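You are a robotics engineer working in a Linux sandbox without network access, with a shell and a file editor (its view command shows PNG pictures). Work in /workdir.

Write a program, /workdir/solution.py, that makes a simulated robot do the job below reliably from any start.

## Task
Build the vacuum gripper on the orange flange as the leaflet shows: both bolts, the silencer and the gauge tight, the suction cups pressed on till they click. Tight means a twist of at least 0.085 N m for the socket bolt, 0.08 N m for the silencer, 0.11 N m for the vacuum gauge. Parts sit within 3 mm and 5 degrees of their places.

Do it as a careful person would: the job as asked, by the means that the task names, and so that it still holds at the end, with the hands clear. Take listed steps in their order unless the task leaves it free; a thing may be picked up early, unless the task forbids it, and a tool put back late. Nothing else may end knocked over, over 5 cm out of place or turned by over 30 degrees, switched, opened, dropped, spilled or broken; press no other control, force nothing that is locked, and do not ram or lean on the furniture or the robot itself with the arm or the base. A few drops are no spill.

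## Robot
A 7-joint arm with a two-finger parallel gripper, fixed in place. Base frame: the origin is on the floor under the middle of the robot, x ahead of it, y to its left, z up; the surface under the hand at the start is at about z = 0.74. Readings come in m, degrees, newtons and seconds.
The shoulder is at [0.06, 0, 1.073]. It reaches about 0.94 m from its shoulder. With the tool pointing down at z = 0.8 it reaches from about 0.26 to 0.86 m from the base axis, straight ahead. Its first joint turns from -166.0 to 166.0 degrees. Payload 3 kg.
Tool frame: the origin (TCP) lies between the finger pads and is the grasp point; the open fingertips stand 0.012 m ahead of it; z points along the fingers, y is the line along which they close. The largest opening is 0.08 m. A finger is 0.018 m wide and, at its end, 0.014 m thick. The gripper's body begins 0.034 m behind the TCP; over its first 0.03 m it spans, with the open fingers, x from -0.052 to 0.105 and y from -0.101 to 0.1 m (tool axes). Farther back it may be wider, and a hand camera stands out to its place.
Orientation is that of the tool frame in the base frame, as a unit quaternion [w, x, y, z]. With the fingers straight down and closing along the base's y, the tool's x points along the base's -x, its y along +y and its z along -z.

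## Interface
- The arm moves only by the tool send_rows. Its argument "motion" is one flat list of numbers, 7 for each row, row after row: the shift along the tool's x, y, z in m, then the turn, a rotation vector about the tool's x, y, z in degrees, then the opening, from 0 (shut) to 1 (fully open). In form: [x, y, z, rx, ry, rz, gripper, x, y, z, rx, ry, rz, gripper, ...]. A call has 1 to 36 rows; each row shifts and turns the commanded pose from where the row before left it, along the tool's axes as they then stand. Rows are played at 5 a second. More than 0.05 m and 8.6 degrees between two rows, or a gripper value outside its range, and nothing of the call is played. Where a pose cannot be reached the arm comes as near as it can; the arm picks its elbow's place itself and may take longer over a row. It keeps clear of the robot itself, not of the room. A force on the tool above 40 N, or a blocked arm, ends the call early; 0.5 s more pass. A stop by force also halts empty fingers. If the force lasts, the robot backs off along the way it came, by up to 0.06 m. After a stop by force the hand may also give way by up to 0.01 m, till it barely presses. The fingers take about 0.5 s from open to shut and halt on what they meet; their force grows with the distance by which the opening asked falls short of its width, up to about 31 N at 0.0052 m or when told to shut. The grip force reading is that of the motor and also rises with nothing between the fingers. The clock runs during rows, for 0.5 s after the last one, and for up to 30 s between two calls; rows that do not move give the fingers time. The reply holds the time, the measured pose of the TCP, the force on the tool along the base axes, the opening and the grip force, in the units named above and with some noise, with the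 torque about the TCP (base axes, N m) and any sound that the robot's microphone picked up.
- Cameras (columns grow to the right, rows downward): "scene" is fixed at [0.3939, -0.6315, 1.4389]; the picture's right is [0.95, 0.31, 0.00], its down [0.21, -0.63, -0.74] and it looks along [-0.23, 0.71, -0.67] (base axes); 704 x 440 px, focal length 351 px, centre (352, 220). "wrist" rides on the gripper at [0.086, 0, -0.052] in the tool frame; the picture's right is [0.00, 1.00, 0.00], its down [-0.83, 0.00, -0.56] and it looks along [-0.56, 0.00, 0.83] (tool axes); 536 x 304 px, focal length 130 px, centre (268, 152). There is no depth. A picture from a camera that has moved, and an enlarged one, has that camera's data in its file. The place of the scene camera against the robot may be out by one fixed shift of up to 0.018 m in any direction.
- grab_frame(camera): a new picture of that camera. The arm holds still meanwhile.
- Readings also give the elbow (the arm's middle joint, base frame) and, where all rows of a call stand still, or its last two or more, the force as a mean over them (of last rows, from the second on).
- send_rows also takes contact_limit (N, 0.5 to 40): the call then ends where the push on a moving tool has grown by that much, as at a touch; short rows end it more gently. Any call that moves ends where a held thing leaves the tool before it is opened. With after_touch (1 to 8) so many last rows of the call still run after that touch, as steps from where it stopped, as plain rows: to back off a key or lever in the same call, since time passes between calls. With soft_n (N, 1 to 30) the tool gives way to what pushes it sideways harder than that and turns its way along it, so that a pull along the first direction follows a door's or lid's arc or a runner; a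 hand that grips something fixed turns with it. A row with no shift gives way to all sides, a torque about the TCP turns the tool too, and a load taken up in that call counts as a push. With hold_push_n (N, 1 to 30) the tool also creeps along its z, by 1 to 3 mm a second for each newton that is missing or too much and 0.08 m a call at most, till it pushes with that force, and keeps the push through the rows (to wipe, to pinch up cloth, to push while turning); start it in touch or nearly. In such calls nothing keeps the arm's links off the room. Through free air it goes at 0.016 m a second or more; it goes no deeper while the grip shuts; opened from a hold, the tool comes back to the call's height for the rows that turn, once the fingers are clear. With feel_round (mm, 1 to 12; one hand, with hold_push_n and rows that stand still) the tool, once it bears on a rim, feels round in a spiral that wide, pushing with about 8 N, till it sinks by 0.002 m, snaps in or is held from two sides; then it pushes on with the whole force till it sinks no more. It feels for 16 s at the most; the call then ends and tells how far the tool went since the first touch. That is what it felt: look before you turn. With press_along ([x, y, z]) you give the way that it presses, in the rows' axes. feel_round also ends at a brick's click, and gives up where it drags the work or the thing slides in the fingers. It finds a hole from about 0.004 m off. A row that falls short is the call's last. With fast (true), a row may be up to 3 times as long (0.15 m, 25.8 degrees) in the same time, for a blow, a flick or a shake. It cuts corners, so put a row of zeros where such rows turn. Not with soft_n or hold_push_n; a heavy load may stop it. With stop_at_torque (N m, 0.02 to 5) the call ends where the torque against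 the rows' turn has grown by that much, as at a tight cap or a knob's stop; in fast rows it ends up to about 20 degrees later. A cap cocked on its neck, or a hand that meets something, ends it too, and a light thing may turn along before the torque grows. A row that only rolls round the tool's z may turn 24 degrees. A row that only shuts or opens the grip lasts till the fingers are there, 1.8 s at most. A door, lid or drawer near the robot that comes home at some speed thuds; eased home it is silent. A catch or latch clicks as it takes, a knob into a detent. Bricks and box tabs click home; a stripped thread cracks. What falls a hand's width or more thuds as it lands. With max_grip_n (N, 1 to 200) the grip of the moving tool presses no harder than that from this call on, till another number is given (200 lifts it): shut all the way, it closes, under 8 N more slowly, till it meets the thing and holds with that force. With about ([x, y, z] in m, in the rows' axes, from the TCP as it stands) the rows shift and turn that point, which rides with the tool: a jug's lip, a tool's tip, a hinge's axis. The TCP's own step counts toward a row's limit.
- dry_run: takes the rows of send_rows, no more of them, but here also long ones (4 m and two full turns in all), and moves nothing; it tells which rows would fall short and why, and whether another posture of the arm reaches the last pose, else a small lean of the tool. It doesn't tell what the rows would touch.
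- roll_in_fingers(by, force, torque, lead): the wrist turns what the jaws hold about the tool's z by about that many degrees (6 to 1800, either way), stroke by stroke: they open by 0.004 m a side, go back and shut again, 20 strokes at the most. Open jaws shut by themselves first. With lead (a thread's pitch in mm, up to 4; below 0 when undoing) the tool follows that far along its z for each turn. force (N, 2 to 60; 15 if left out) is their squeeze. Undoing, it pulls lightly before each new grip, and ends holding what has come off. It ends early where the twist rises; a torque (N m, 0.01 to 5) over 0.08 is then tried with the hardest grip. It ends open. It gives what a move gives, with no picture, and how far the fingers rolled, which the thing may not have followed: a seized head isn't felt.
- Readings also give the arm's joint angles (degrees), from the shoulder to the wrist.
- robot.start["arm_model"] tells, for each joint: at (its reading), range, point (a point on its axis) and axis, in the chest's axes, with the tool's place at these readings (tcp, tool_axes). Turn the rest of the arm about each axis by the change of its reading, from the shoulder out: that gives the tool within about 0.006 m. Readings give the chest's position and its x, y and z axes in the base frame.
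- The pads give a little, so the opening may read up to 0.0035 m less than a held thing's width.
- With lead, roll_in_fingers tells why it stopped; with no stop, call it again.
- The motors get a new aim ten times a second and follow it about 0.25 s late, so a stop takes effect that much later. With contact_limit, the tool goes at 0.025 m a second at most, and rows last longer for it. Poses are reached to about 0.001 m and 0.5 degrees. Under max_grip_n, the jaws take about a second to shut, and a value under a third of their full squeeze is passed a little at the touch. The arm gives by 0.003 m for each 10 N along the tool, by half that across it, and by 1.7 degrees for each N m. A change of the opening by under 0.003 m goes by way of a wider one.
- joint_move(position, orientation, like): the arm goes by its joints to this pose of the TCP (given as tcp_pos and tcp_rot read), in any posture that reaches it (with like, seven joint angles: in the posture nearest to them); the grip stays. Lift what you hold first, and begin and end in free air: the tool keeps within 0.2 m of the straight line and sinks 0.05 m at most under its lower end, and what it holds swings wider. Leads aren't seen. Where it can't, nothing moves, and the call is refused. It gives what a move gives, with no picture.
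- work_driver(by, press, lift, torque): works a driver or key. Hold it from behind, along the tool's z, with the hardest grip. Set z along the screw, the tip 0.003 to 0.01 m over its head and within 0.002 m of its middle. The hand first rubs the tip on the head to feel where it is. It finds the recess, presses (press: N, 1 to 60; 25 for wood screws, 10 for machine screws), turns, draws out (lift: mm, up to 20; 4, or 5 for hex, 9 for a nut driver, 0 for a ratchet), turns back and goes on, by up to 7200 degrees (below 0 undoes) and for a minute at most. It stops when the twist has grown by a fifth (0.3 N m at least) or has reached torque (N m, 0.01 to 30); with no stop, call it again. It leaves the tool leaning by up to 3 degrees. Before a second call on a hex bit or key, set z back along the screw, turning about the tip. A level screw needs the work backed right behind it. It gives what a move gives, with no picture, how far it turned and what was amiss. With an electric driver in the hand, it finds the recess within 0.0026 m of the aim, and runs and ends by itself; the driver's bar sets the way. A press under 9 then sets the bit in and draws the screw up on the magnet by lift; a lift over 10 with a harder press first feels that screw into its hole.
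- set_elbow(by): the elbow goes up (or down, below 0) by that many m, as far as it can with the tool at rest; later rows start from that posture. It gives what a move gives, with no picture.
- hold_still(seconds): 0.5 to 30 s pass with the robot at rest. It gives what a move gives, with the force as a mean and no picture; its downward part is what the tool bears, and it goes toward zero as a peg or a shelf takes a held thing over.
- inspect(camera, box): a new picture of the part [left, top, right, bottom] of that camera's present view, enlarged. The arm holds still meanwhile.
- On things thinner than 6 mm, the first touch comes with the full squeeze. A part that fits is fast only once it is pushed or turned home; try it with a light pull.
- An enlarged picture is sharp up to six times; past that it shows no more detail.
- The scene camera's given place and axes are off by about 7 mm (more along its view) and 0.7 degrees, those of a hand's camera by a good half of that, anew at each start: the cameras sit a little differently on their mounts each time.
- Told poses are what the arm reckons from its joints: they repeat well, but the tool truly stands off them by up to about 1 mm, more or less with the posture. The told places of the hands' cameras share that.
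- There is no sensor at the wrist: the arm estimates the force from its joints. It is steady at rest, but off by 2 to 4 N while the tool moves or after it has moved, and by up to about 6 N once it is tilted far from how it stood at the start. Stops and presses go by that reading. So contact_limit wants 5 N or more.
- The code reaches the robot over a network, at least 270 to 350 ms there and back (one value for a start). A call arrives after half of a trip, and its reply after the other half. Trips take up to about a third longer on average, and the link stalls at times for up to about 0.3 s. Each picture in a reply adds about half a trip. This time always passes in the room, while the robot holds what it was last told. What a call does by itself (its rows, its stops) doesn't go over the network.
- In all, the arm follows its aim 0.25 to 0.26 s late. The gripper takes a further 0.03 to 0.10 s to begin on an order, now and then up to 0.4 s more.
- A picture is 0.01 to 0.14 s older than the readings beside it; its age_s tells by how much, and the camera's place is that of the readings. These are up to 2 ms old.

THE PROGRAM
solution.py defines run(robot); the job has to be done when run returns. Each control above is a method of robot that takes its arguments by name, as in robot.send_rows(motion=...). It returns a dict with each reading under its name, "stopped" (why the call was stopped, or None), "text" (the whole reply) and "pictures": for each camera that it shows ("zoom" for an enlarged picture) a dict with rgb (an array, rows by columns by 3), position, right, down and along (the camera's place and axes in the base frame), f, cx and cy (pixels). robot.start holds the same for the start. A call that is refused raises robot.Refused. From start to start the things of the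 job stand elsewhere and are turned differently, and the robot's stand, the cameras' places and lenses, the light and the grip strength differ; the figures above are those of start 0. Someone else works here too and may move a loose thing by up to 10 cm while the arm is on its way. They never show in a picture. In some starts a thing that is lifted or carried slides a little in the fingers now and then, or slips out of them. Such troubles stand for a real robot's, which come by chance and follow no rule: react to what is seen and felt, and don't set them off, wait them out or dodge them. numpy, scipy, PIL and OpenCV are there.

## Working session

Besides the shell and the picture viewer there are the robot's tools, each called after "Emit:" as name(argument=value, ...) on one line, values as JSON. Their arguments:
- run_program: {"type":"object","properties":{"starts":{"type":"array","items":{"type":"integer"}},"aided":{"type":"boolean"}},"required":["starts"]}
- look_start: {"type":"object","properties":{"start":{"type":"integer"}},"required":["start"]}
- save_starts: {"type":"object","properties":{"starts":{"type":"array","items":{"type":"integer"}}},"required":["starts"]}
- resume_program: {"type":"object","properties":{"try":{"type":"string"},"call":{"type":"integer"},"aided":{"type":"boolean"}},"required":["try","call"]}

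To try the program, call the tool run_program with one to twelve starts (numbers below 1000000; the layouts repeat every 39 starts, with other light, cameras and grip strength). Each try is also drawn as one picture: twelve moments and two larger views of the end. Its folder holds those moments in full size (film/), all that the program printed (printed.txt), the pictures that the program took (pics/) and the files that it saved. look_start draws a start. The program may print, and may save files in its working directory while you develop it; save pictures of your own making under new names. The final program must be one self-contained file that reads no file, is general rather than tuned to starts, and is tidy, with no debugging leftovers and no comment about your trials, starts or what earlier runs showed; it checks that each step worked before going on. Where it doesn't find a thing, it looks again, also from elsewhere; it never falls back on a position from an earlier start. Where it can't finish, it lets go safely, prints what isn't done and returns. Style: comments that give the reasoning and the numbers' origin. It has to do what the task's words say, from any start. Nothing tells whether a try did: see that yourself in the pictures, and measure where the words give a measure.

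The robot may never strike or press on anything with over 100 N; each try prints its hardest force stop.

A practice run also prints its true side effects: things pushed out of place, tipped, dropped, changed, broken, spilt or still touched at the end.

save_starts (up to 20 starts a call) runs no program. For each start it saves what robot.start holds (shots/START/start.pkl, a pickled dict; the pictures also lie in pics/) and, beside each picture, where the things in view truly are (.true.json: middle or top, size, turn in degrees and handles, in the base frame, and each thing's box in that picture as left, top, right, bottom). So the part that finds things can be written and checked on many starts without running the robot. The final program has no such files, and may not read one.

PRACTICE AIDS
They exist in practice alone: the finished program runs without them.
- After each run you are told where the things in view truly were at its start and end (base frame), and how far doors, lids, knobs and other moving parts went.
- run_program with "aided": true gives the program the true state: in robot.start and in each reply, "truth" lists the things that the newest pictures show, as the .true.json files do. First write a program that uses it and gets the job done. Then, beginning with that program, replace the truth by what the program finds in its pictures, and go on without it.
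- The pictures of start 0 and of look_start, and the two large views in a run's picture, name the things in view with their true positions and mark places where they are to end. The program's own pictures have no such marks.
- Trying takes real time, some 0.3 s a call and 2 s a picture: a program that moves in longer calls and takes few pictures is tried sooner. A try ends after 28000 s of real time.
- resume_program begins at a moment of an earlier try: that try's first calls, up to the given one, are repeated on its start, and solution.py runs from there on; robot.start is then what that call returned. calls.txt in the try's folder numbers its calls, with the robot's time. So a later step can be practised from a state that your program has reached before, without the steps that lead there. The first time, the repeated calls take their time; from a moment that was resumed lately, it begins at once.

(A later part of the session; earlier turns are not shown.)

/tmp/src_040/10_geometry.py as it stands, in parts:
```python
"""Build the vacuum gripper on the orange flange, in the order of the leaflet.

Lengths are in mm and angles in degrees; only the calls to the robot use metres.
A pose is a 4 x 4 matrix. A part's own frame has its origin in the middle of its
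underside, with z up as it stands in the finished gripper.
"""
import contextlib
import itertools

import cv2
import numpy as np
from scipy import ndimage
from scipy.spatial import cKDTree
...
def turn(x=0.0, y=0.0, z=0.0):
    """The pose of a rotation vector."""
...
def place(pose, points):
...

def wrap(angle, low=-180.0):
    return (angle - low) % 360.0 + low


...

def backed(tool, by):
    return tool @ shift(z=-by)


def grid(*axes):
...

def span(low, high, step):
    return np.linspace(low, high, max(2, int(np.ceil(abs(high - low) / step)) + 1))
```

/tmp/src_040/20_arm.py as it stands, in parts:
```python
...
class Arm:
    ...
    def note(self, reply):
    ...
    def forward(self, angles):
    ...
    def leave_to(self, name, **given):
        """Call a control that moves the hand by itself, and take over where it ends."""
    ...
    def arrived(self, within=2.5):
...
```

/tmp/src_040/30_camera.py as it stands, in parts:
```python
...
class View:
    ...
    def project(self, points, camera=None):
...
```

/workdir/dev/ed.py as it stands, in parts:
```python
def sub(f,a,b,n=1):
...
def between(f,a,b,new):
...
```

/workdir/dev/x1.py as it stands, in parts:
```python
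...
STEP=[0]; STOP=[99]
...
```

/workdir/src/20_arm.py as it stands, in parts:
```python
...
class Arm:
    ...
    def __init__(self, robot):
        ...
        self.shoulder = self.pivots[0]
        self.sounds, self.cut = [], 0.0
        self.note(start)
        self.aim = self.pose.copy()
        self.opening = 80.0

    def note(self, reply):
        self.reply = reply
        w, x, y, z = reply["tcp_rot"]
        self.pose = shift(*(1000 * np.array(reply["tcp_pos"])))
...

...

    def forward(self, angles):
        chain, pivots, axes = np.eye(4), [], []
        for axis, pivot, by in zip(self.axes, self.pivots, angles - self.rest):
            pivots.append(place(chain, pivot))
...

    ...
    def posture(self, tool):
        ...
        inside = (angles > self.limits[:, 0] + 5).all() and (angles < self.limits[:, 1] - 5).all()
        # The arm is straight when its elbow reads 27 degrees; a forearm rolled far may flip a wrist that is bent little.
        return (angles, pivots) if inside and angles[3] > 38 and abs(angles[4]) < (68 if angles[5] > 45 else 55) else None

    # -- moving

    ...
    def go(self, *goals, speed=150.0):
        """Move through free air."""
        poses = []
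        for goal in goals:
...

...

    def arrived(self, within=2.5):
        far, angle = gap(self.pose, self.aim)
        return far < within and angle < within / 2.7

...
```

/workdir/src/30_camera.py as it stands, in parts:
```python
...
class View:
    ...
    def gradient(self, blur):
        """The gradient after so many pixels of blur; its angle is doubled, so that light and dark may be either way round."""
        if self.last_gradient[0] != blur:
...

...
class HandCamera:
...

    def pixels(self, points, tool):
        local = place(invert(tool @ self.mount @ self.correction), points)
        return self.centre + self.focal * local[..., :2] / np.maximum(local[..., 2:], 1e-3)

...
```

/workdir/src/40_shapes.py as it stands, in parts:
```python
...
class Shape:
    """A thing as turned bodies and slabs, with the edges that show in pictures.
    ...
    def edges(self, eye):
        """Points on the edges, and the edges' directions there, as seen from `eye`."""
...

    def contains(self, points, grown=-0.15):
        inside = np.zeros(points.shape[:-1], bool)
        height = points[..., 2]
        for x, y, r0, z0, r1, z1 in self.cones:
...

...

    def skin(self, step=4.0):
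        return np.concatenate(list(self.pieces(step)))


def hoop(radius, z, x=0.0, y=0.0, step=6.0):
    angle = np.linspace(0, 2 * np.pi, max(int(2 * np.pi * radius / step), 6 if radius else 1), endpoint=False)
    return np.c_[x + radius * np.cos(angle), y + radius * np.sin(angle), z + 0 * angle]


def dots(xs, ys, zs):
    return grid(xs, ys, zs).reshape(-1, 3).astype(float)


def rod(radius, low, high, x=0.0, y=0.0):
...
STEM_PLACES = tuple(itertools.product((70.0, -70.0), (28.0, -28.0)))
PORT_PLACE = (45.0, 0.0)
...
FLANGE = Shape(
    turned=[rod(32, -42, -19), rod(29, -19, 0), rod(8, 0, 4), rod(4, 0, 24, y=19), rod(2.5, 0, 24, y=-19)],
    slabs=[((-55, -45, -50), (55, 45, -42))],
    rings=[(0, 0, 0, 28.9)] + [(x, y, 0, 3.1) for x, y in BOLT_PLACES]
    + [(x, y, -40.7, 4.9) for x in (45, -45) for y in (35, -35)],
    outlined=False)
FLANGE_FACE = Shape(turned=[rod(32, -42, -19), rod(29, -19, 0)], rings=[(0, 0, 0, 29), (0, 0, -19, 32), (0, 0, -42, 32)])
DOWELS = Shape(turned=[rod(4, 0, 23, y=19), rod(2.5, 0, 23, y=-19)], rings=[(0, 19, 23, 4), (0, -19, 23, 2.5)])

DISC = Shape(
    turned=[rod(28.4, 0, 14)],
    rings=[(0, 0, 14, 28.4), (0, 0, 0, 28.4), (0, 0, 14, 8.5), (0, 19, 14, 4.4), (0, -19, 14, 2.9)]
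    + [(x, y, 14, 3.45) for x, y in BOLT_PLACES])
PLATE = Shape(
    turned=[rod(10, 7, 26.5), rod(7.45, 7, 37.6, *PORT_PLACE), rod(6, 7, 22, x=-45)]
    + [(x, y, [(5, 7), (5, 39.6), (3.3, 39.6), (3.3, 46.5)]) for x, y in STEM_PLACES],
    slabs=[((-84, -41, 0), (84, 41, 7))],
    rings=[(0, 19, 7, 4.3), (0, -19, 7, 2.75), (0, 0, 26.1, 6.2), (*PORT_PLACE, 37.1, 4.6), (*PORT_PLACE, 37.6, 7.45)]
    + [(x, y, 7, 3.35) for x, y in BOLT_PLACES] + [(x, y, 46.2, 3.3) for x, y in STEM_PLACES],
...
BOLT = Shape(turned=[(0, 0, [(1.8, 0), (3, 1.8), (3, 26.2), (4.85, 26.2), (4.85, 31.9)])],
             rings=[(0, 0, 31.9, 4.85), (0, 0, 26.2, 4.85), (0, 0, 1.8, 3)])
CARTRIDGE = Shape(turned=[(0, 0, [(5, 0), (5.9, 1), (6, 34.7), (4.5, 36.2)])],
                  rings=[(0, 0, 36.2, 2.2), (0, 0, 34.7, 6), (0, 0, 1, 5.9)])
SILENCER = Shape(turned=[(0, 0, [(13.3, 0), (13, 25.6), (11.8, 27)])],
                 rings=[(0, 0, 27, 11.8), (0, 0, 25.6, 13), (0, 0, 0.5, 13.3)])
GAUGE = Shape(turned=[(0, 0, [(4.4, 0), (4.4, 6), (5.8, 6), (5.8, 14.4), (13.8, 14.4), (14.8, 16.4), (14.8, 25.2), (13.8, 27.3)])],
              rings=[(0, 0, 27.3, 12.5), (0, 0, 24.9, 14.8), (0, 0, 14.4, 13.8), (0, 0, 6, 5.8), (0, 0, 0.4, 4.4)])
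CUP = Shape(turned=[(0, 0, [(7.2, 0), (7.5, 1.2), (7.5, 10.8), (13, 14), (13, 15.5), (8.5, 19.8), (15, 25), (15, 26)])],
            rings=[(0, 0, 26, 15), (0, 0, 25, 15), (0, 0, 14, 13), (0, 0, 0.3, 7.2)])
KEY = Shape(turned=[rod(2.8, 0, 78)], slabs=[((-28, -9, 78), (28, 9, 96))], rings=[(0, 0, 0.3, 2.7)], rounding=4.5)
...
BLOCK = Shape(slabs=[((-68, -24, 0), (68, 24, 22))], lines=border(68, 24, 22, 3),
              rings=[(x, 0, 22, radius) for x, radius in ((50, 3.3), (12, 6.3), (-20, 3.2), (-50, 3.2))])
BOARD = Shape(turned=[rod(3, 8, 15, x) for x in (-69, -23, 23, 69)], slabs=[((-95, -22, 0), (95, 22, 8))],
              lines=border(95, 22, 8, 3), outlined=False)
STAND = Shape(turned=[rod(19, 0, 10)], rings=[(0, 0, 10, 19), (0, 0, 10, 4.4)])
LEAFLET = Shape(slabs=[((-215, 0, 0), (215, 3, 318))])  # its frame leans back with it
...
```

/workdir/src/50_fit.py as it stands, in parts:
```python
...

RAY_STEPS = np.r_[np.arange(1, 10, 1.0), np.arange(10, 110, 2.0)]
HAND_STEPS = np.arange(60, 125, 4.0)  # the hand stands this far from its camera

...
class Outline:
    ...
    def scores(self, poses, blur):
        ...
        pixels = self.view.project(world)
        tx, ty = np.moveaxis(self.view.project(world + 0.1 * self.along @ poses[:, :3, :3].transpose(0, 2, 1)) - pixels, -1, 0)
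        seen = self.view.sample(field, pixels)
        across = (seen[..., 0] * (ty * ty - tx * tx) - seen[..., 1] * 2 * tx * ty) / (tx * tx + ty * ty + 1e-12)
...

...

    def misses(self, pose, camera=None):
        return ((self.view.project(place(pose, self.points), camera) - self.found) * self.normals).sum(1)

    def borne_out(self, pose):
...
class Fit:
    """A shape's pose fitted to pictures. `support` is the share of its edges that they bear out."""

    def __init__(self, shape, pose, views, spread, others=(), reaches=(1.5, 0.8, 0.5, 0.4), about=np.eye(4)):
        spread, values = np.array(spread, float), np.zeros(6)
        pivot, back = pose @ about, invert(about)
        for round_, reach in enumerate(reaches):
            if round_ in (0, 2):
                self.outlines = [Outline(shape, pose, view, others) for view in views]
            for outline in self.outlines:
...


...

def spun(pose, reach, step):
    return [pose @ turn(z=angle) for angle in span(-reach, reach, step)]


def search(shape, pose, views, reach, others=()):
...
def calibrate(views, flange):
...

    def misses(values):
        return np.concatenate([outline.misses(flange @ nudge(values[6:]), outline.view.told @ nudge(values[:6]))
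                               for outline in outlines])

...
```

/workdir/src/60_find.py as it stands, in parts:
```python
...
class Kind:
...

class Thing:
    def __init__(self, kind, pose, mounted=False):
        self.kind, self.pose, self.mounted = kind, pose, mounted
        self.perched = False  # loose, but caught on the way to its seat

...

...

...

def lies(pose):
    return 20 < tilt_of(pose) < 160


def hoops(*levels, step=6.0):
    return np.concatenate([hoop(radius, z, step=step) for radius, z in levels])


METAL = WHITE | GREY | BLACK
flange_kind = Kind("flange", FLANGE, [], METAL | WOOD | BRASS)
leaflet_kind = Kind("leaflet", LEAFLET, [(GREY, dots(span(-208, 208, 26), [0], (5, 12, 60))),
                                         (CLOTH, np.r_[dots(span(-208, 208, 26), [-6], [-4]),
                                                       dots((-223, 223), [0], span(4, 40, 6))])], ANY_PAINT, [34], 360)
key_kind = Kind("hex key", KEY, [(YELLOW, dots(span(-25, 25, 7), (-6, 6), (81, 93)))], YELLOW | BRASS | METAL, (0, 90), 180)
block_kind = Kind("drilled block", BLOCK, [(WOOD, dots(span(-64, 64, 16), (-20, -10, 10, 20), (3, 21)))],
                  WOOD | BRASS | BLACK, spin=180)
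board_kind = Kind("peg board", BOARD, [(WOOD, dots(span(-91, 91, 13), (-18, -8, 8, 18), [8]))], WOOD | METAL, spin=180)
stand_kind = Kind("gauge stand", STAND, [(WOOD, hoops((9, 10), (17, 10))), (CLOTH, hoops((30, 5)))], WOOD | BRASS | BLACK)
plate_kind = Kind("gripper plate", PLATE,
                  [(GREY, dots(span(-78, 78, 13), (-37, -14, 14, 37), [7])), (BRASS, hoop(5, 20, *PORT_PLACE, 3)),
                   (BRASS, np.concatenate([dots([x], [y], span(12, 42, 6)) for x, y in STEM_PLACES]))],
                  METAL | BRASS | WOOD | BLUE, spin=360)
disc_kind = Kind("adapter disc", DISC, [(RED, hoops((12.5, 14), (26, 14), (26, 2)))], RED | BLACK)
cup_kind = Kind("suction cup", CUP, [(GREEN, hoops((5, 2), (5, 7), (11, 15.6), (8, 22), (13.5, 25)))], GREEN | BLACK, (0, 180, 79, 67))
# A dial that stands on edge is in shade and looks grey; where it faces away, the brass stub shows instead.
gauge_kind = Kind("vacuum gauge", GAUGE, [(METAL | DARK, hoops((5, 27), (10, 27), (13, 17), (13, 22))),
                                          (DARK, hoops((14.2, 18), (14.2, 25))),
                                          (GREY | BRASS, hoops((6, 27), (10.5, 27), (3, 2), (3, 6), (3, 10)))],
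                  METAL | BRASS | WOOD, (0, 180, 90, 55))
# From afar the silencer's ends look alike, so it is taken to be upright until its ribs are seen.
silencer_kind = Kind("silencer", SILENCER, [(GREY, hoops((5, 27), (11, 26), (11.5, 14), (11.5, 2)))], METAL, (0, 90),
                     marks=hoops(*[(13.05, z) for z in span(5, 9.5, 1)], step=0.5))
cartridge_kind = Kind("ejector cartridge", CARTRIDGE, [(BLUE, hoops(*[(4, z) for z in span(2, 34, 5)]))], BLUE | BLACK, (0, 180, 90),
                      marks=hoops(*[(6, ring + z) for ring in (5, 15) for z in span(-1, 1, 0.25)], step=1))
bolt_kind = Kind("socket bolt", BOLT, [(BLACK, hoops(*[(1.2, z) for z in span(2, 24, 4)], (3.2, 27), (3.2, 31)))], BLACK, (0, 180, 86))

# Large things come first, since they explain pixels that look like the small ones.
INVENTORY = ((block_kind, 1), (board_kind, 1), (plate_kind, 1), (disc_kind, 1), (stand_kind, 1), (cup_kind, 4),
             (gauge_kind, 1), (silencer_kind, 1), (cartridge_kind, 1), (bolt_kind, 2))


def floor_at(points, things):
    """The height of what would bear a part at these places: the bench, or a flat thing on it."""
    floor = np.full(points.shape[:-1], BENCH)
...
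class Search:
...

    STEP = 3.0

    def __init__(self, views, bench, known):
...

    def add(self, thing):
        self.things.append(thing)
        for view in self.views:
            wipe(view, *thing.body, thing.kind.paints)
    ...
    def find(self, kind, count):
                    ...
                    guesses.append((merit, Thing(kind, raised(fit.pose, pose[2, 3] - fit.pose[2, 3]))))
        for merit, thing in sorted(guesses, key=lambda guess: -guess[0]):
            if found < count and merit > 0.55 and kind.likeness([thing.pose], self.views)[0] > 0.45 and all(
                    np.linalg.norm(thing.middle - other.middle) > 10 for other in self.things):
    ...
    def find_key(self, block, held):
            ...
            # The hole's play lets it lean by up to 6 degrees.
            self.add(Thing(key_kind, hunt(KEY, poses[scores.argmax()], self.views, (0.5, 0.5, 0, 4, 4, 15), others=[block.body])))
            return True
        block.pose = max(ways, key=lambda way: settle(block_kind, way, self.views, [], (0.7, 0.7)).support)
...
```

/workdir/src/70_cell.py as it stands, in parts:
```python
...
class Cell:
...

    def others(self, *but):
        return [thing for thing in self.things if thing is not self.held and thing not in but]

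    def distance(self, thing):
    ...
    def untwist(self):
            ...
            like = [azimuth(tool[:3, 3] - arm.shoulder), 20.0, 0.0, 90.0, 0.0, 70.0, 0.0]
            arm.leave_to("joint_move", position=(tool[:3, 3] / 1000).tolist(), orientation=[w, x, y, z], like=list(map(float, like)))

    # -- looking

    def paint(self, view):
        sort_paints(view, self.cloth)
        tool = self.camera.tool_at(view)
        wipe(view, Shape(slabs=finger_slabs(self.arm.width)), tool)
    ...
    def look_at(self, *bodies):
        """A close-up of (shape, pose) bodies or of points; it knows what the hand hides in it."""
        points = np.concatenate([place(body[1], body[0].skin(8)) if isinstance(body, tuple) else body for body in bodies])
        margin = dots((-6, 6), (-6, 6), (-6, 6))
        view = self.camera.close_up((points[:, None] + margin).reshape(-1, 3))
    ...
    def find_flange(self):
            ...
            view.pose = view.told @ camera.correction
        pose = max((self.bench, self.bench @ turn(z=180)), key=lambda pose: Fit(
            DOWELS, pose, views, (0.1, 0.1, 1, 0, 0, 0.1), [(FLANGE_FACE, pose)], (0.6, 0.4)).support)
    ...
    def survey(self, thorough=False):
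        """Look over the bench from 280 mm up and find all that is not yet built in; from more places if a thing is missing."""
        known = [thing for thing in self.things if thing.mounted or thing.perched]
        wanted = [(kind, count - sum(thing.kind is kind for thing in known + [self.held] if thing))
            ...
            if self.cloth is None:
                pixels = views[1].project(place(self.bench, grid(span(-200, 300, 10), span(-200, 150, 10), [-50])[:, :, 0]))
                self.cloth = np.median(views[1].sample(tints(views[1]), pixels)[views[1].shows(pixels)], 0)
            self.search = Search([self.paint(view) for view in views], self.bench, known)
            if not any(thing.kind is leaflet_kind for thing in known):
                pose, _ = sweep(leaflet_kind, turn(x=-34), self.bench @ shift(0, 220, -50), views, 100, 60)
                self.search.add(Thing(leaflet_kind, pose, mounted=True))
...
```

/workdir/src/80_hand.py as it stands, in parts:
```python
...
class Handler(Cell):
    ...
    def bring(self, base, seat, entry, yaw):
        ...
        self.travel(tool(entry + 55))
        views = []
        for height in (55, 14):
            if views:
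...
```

```bash
cd /workdir; cp -r src /tmp/src_041pre; python3 - <<'E'
exec(open('/workdir/dev/ed.py').read())
G='/workdir/src/10_geometry.py'
between(G,'"""Build the vacuum','import contextlib','''"""Build the vacuum gripper on the orange flange, in the order of the leaflet.

The hand camera is calibrated on the flange and then looks over the bench. Things are found by
their colours, and measured by fitting their outlines to close-ups: before they are gripped, in
the fingers, and over their seats. Each step is checked by sight, depth, twist or sound. After
any trouble the bench is looked over again and the step is tried anew.

Lengths are in mm and angles in degrees; only the calls to the robot use metres.
A pose is a 4 x 4 matrix. A part's own frame has its origin in the middle of its
underside, with z up as it stands in the finished gripper.
"""
''')
sub(G,'''def wrap(angle, low=-180.0):
''','''def wrap(angle, low=-180.0):
    """The same angle within the full turn that begins at `low`."""
''')
sub(G,'''def backed(tool, by):
''','''def backed(tool, by):
    """The tool drawn back along its fingers."""
''')
sub(G,'''def span(low, high, step):
''','''def span(low, high, step):
    """Even steps from `low` to `high`, none longer than `step`."""
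''')

# arm
sub(A,'''        self.sounds, self.cut = [], 0.0
        self.note(start)
        self.aim = self.pose.copy()
''','''        self.sounds, self.cut = [], 0.0
        self.note(start)
        self.aim = self.pose.copy()  # the commanded pose, from which the next row counts
''')
sub(A,'''    def note(self, reply):
''','''    def note(self, reply):
        """Take over the readings of a reply."""
''')
sub(A,'''    def forward(self, angles):
''','''    def forward(self, angles):
        """The tool's pose, and the joints' pivots and axes, at these joint angles."""
''')
between(A,"        # The arm is straight when its elbow reads","    # -- moving",'''        # The arm is straight when its elbow reads 27 degrees. A forearm rolled far may flip a wrist that is little bent.
        easy = angles[3] > 38 and abs(angles[4]) < (68 if angles[5] > 45 else 55)
        return (angles, pivots) if inside and easy else None

'''.replace(" that is little bent"," bent little"))
sub(A,'''        """Move through free air."""
''','''        """Move through free air; a miss of over 6 mm, where 1 is usual, means that something is amiss."""
''')
sub(A,'''    def arrived(self, within=2.5):
''','''    def arrived(self, within=2.5):
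        """Whether the hand is at its aim; a degree counts as 2.7 mm, which it makes at the wrist."""
''')

# camera
sub(C,'''        """The gradient after so many pixels of blur; its angle is doubled, so that light and dark may be either way round."""''',
'''        """The gradient after so many pixels of blur, with its angle doubled so that its sign does not matter."""''')
sub(C,'''    def pixels(self, points, tool):
''','''    def pixels(self, points, tool):
        """Where points would show in the whole picture with the hand at `tool`."""
''')

# shapes
sub(S,'''FLANGE_FACE = Shape(turned=[rod(32, -42, -19), rod(29, -19, 0)], rings=''','''FLANGE_FACE = Shape(turned=[rod(32, -42, -19), rod(29, -19, 0)],
                    rings=''')
sub(S,'''(5.8, 14.4), (13.8, 14.4), (14.8, 16.4)''','''(5.8, 14.4),
                              (13.8, 14.4), (14.8, 16.4)''')
sub(S,'''    def contains(self, points, grown=-0.15):
''','''    def contains(self, points, grown=-0.15):
        """Which points lie inside; it is taken a little smaller, so that it does not hide its own edges."""
''')
sub(S,'''def hoop(radius, z, x=0.0, y=0.0, step=6.0):
''','''def hoop(radius, z, x=0.0, y=0.0, step=6.0):
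    """Points round a level circle."""
''')
sub(S,'''def dots(xs, ys, zs):
''','''def dots(xs, ys, zs):
    """The points of a lattice."""
''')
sub(S,'''    def skin(self, step=4.0):
''','''    def skin(self, step=4.0):
        """Points all over the surface, for reckoning clearances."""
''')

# fit
sub(F,'''RAY_STEPS = np.r_[np.arange(1, 10, 1.0), np.arange(10, 110, 2.0)]
''','''RAY_STEPS = np.r_[np.arange(1, 10, 1.0), np.arange(10, 110, 2.0)]  # a line of sight is tested this far from its end
''')
sub(F,'''        tx, ty = np.moveaxis(self.view.project(world + 0.1 * self.along @ poses[:, :3, :3].transpose(0, 2, 1)) - pixels, -1, 0)
''','''        ahead = self.view.project(world + 0.1 * self.along @ poses[:, :3, :3].transpose(0, 2, 1))
        tx, ty = np.moveaxis(ahead - pixels, -1, 0)
''')
sub(F,'''    def misses(self, pose, camera=None):
''','''    def misses(self, pose, camera=None):
        """How many pixels each edge point lies beside the edge that was matched to it."""
''')
sub(F,'''    """A shape's pose fitted to pictures. `support` is the share of its edges that they bear out."""
''','''    """A shape's pose fitted to pictures.

    spread:  how far the guess may be out, as shifts along and turns about the axes of the frame `about`.
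    reaches: how far, in each round, a picture's edges are sought beside the shape's.
    support: the share of its edges that the pictures bear out. A true pose gets 0.7 to 0.95, one that is
             a few mm out up to 0.55, and bare ground under 0.25; the bounds in this program follow from that.
    """
''')
sub(F,'''def spun(pose, reach, step):
''','''def spun(pose, reach, step):
    """A pose turned about its own z."""
''')
sub(F,'''    def misses(values):
        return np.concatenate([outline.misses(flange''','''    def misses(values):
        """Six values correct the camera, six more the flange."""
        return np.concatenate([outline.misses(flange''')

# find
between(D,'METAL = WHITE','# Large things come first','''METAL = WHITE | GREY | BLACK
flange_kind = Kind("flange", FLANGE, [], METAL | WOOD | BRASS)
leaflet_kind = Kind("leaflet", LEAFLET,
                    [(GREY, dots(span(-208, 208, 26), [0], (5, 12, 60))),
                     (CLOTH, np.r_[dots(span(-208, 208, 26), [-6], [-4]), dots((-223, 223), [0], span(4, 40, 6))])],
                    ANY_PAINT, tilts=[34], spin=360)
key_kind = Kind("hex key", KEY, [(YELLOW, dots(span(-25, 25, 7), (-6, 6), (81, 93)))],
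                YELLOW | BRASS | METAL, tilts=(0, 90), spin=180)
block_kind = Kind("drilled block", BLOCK, [(WOOD, dots(span(-64, 64, 16), (-20, -10, 10, 20), (3, 21)))],
                  WOOD | BRASS | BLACK, spin=180)
board_kind = Kind("peg board", BOARD, [(WOOD, dots(span(-91, 91, 13), (-18, -8, 8, 18), [8]))], WOOD | METAL, spin=180)
stand_kind = Kind("gauge stand", STAND, [(WOOD, hoops((9, 10), (17, 10))), (CLOTH, hoops((30, 5)))],
                  WOOD | BRASS | BLACK)
plate_kind = Kind("gripper plate", PLATE,
                  [(GREY, dots(span(-78, 78, 13), (-37, -14, 14, 37), [7])), (BRASS, hoop(5, 20, *PORT_PLACE, 3)),
                   (BRASS, np.concatenate([dots([x], [y], span(12, 42, 6)) for x, y in STEM_PLACES]))],
                  METAL | BRASS | WOOD | BLUE, spin=360)
disc_kind = Kind("adapter disc", DISC, [(RED, hoops((12.5, 14), (26, 14), (26, 2)))], RED | BLACK)
cup_kind = Kind("suction cup", CUP, [(GREEN, hoops((5, 2), (5, 7), (11, 15.6), (8, 22), (13.5, 25)))],
                GREEN | BLACK, tilts=(0, 180, 79, 67))
# A dial that stands on edge is in shade and looks grey; where it faces away, the brass stub shows instead.
gauge_kind = Kind("vacuum gauge", GAUGE,
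                  [(METAL | DARK, hoops((5, 27), (10, 27), (13, 17), (13, 22))), (DARK, hoops((14.2, 18), (14.2, 25))),
                   (GREY | BRASS, hoops((6, 27), (10.5, 27), (3, 2), (3, 6), (3, 10)))],
                  METAL | BRASS | WOOD, tilts=(0, 180, 90, 55))
# From afar the silencer's ends look alike, so it is taken to be upright until its ribs are seen.
silencer_kind = Kind("silencer", SILENCER, [(GREY, hoops((5, 27), (11, 26), (11.5, 14), (11.5, 2)))],
                     METAL, tilts=(0, 90), marks=hoops(*[(13.05, z) for z in span(5, 9.5, 1)], step=0.5))
cartridge_kind = Kind("ejector cartridge", CARTRIDGE, [(BLUE, hoops(*[(4, z) for z in span(2, 34, 5)]))],
                      BLUE | BLACK, tilts=(0, 180, 90),
                      marks=hoops(*[(6, ring + z) for ring in (5, 15) for z in span(-1, 1, 0.25)], step=1))
bolt_kind = Kind("socket bolt", BOLT, [(BLACK, hoops(*[(1.2, z) for z in span(2, 24, 4)], (3.2, 27), (3.2, 31)))],
                 BLACK, tilts=(0, 180, 86))

''')
sub(D,'''            self.add(Thing(key_kind, hunt(KEY, poses[scores.argmax()], self.views, (0.5, 0.5, 0, 4, 4, 15), others=[block.body])))
''','''            pose = hunt(KEY, poses[scores.argmax()], self.views, (0.5, 0.5, 0, 4, 4, 15), others=[block.body])
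            self.add(Thing(key_kind, pose))
''')
sub(D,'''class Thing:
''','''class Thing:
    """One thing of a kind at a pose; `mounted` once it is built in."""

''')
sub(D,'''def lies(pose):
''','''def lies(pose):
    """Whether a part is on its side, not on its foot or its head."""
''')
sub(D,'''def hoops(*levels, step=6.0):
''','''def hoops(*levels, step=6.0):
    """Points on (radius, z) circles round a part's axis."""
''')
sub(D,'''    def add(self, thing):
''','''    def add(self, thing):
        """Count a thing as found, and take its pixels out of the search."""
''')
sub(D,'''        for merit, thing in sorted(guesses, key=lambda guess: -guess[0]):
''','''        # A true find has a merit of 0.65 to 1.25, a look-alike mostly under 0.5.
        for merit, thing in sorted(guesses, key=lambda guess: -guess[0]):
''')
sub(D,'''    STEP = 3.0
''','''    STEP = 3.0  # of the map of the bench; half the width of a bolt
''')

# cell
sub(L,'''            arm.leave_to("joint_move", position=(tool[:3, 3] / 1000).tolist(), orientation=[w, x, y, z], like=list(map(float, like)))
''','''            arm.leave_to("joint_move", position=(tool[:3, 3] / 1000).tolist(), orientation=[w, x, y, z],
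                         like=[float(angle) for angle in like])
''')
sub(L,'''        points = np.concatenate([place(body[1], body[0].skin(8)) if isinstance(body, tuple) else body for body in bodies])
''','''        points = np.concatenate([place(pose, shape.skin(8)) for shape, pose in bodies])
''')
sub(L,'"""A close-up of (shape, pose) bodies or of points; it knows','"""A close-up of (shape, pose) bodies; it knows')
sub(L,'''        """Look over the bench from 280 mm up and find all that is not yet built in; from more places if a thing is missing."""
''','''        """Look over the bench from 280 mm up and find all that is not yet built in.

        Four places along the bench show all of it. Six more are tried if a thing is missing, or to be `thorough`.
        """
''')
sub(L,'''                pixels = views[1].project(place(self.bench, grid(span(-200, 300, 10), span(-200, 150, 10), [-50])[:, :, 0]))
''','''                # Most of the bench round the flange is bare, so the median there is the bench's own tint.
                ground = grid(span(-200, 300, 10), span(-200, 150, 10), [-50])[:, :, 0]
                pixels = views[1].project(place(self.bench, ground))
''')
sub(L,'''                pose, _ = sweep(leaflet_kind''','''                # The leaflet leans back somewhere behind the flange; it is only needed as an obstacle.
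                pose, _ = sweep(leaflet_kind''')
sub(L,'''    def others(self, *but):
''','''    def others(self, *but):
        """All things but these and the held one."""
''')
sub(L,'''    def paint(self, view):
''','''    def paint(self, view):
        """Sort a picture's pixels into paints, leaving out the fingers and what they hold."""
''')
sub(L,'''        views = []
        for swing, back, up in''','''        # Four quarter turns of the wrist show the camera's shift; two looks from farther back show its tilt.
        views = []
        for swing, back, up in''')
sub(L,'''        pose = max((self.bench, self.bench @ turn(z=180))''','''        # Its two ways round differ only in which dowel is the thick one.
        pose = max((self.bench, self.bench @ turn(z=180))''')
E
grep -n "look_at(" src/*.py dev/x1.py | cut -c1-170; awk 'length>120{print FILENAME":"FNR": "length}' src/[1-7]*.py
```

```text
src/70_cell.py:117:    def look_at(self, *bodies):
src/80_hand.py:178:        view = self.look_at(thing.body)
src/80_hand.py:214:            views.append(self.look_at(thing.body))
src/80_hand.py:288:        view = self.look_at((kind.shape, arm.pose @ self.grip))
src/80_hand.py:347:            views.append(self.look_at(base.body))
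src/90_job.py:166:        pose = Fit(base.kind.shape, base.pose, [self.look_at(base.body)], (1, 1, 1, 0, 0, 0.3), self.near(base)).pose
src/90_job.py:168:        view, near = self.look_at(thing.body, (thing.kind.shape, raised(guess, highest))), self.near(thing)
dev/x1.py:34:    v=c.look_at(t.body)
dev/x1.py:37:    _Image.fromarray(c.look_at(*bodies).rgb).save(name+'.jpg')
```

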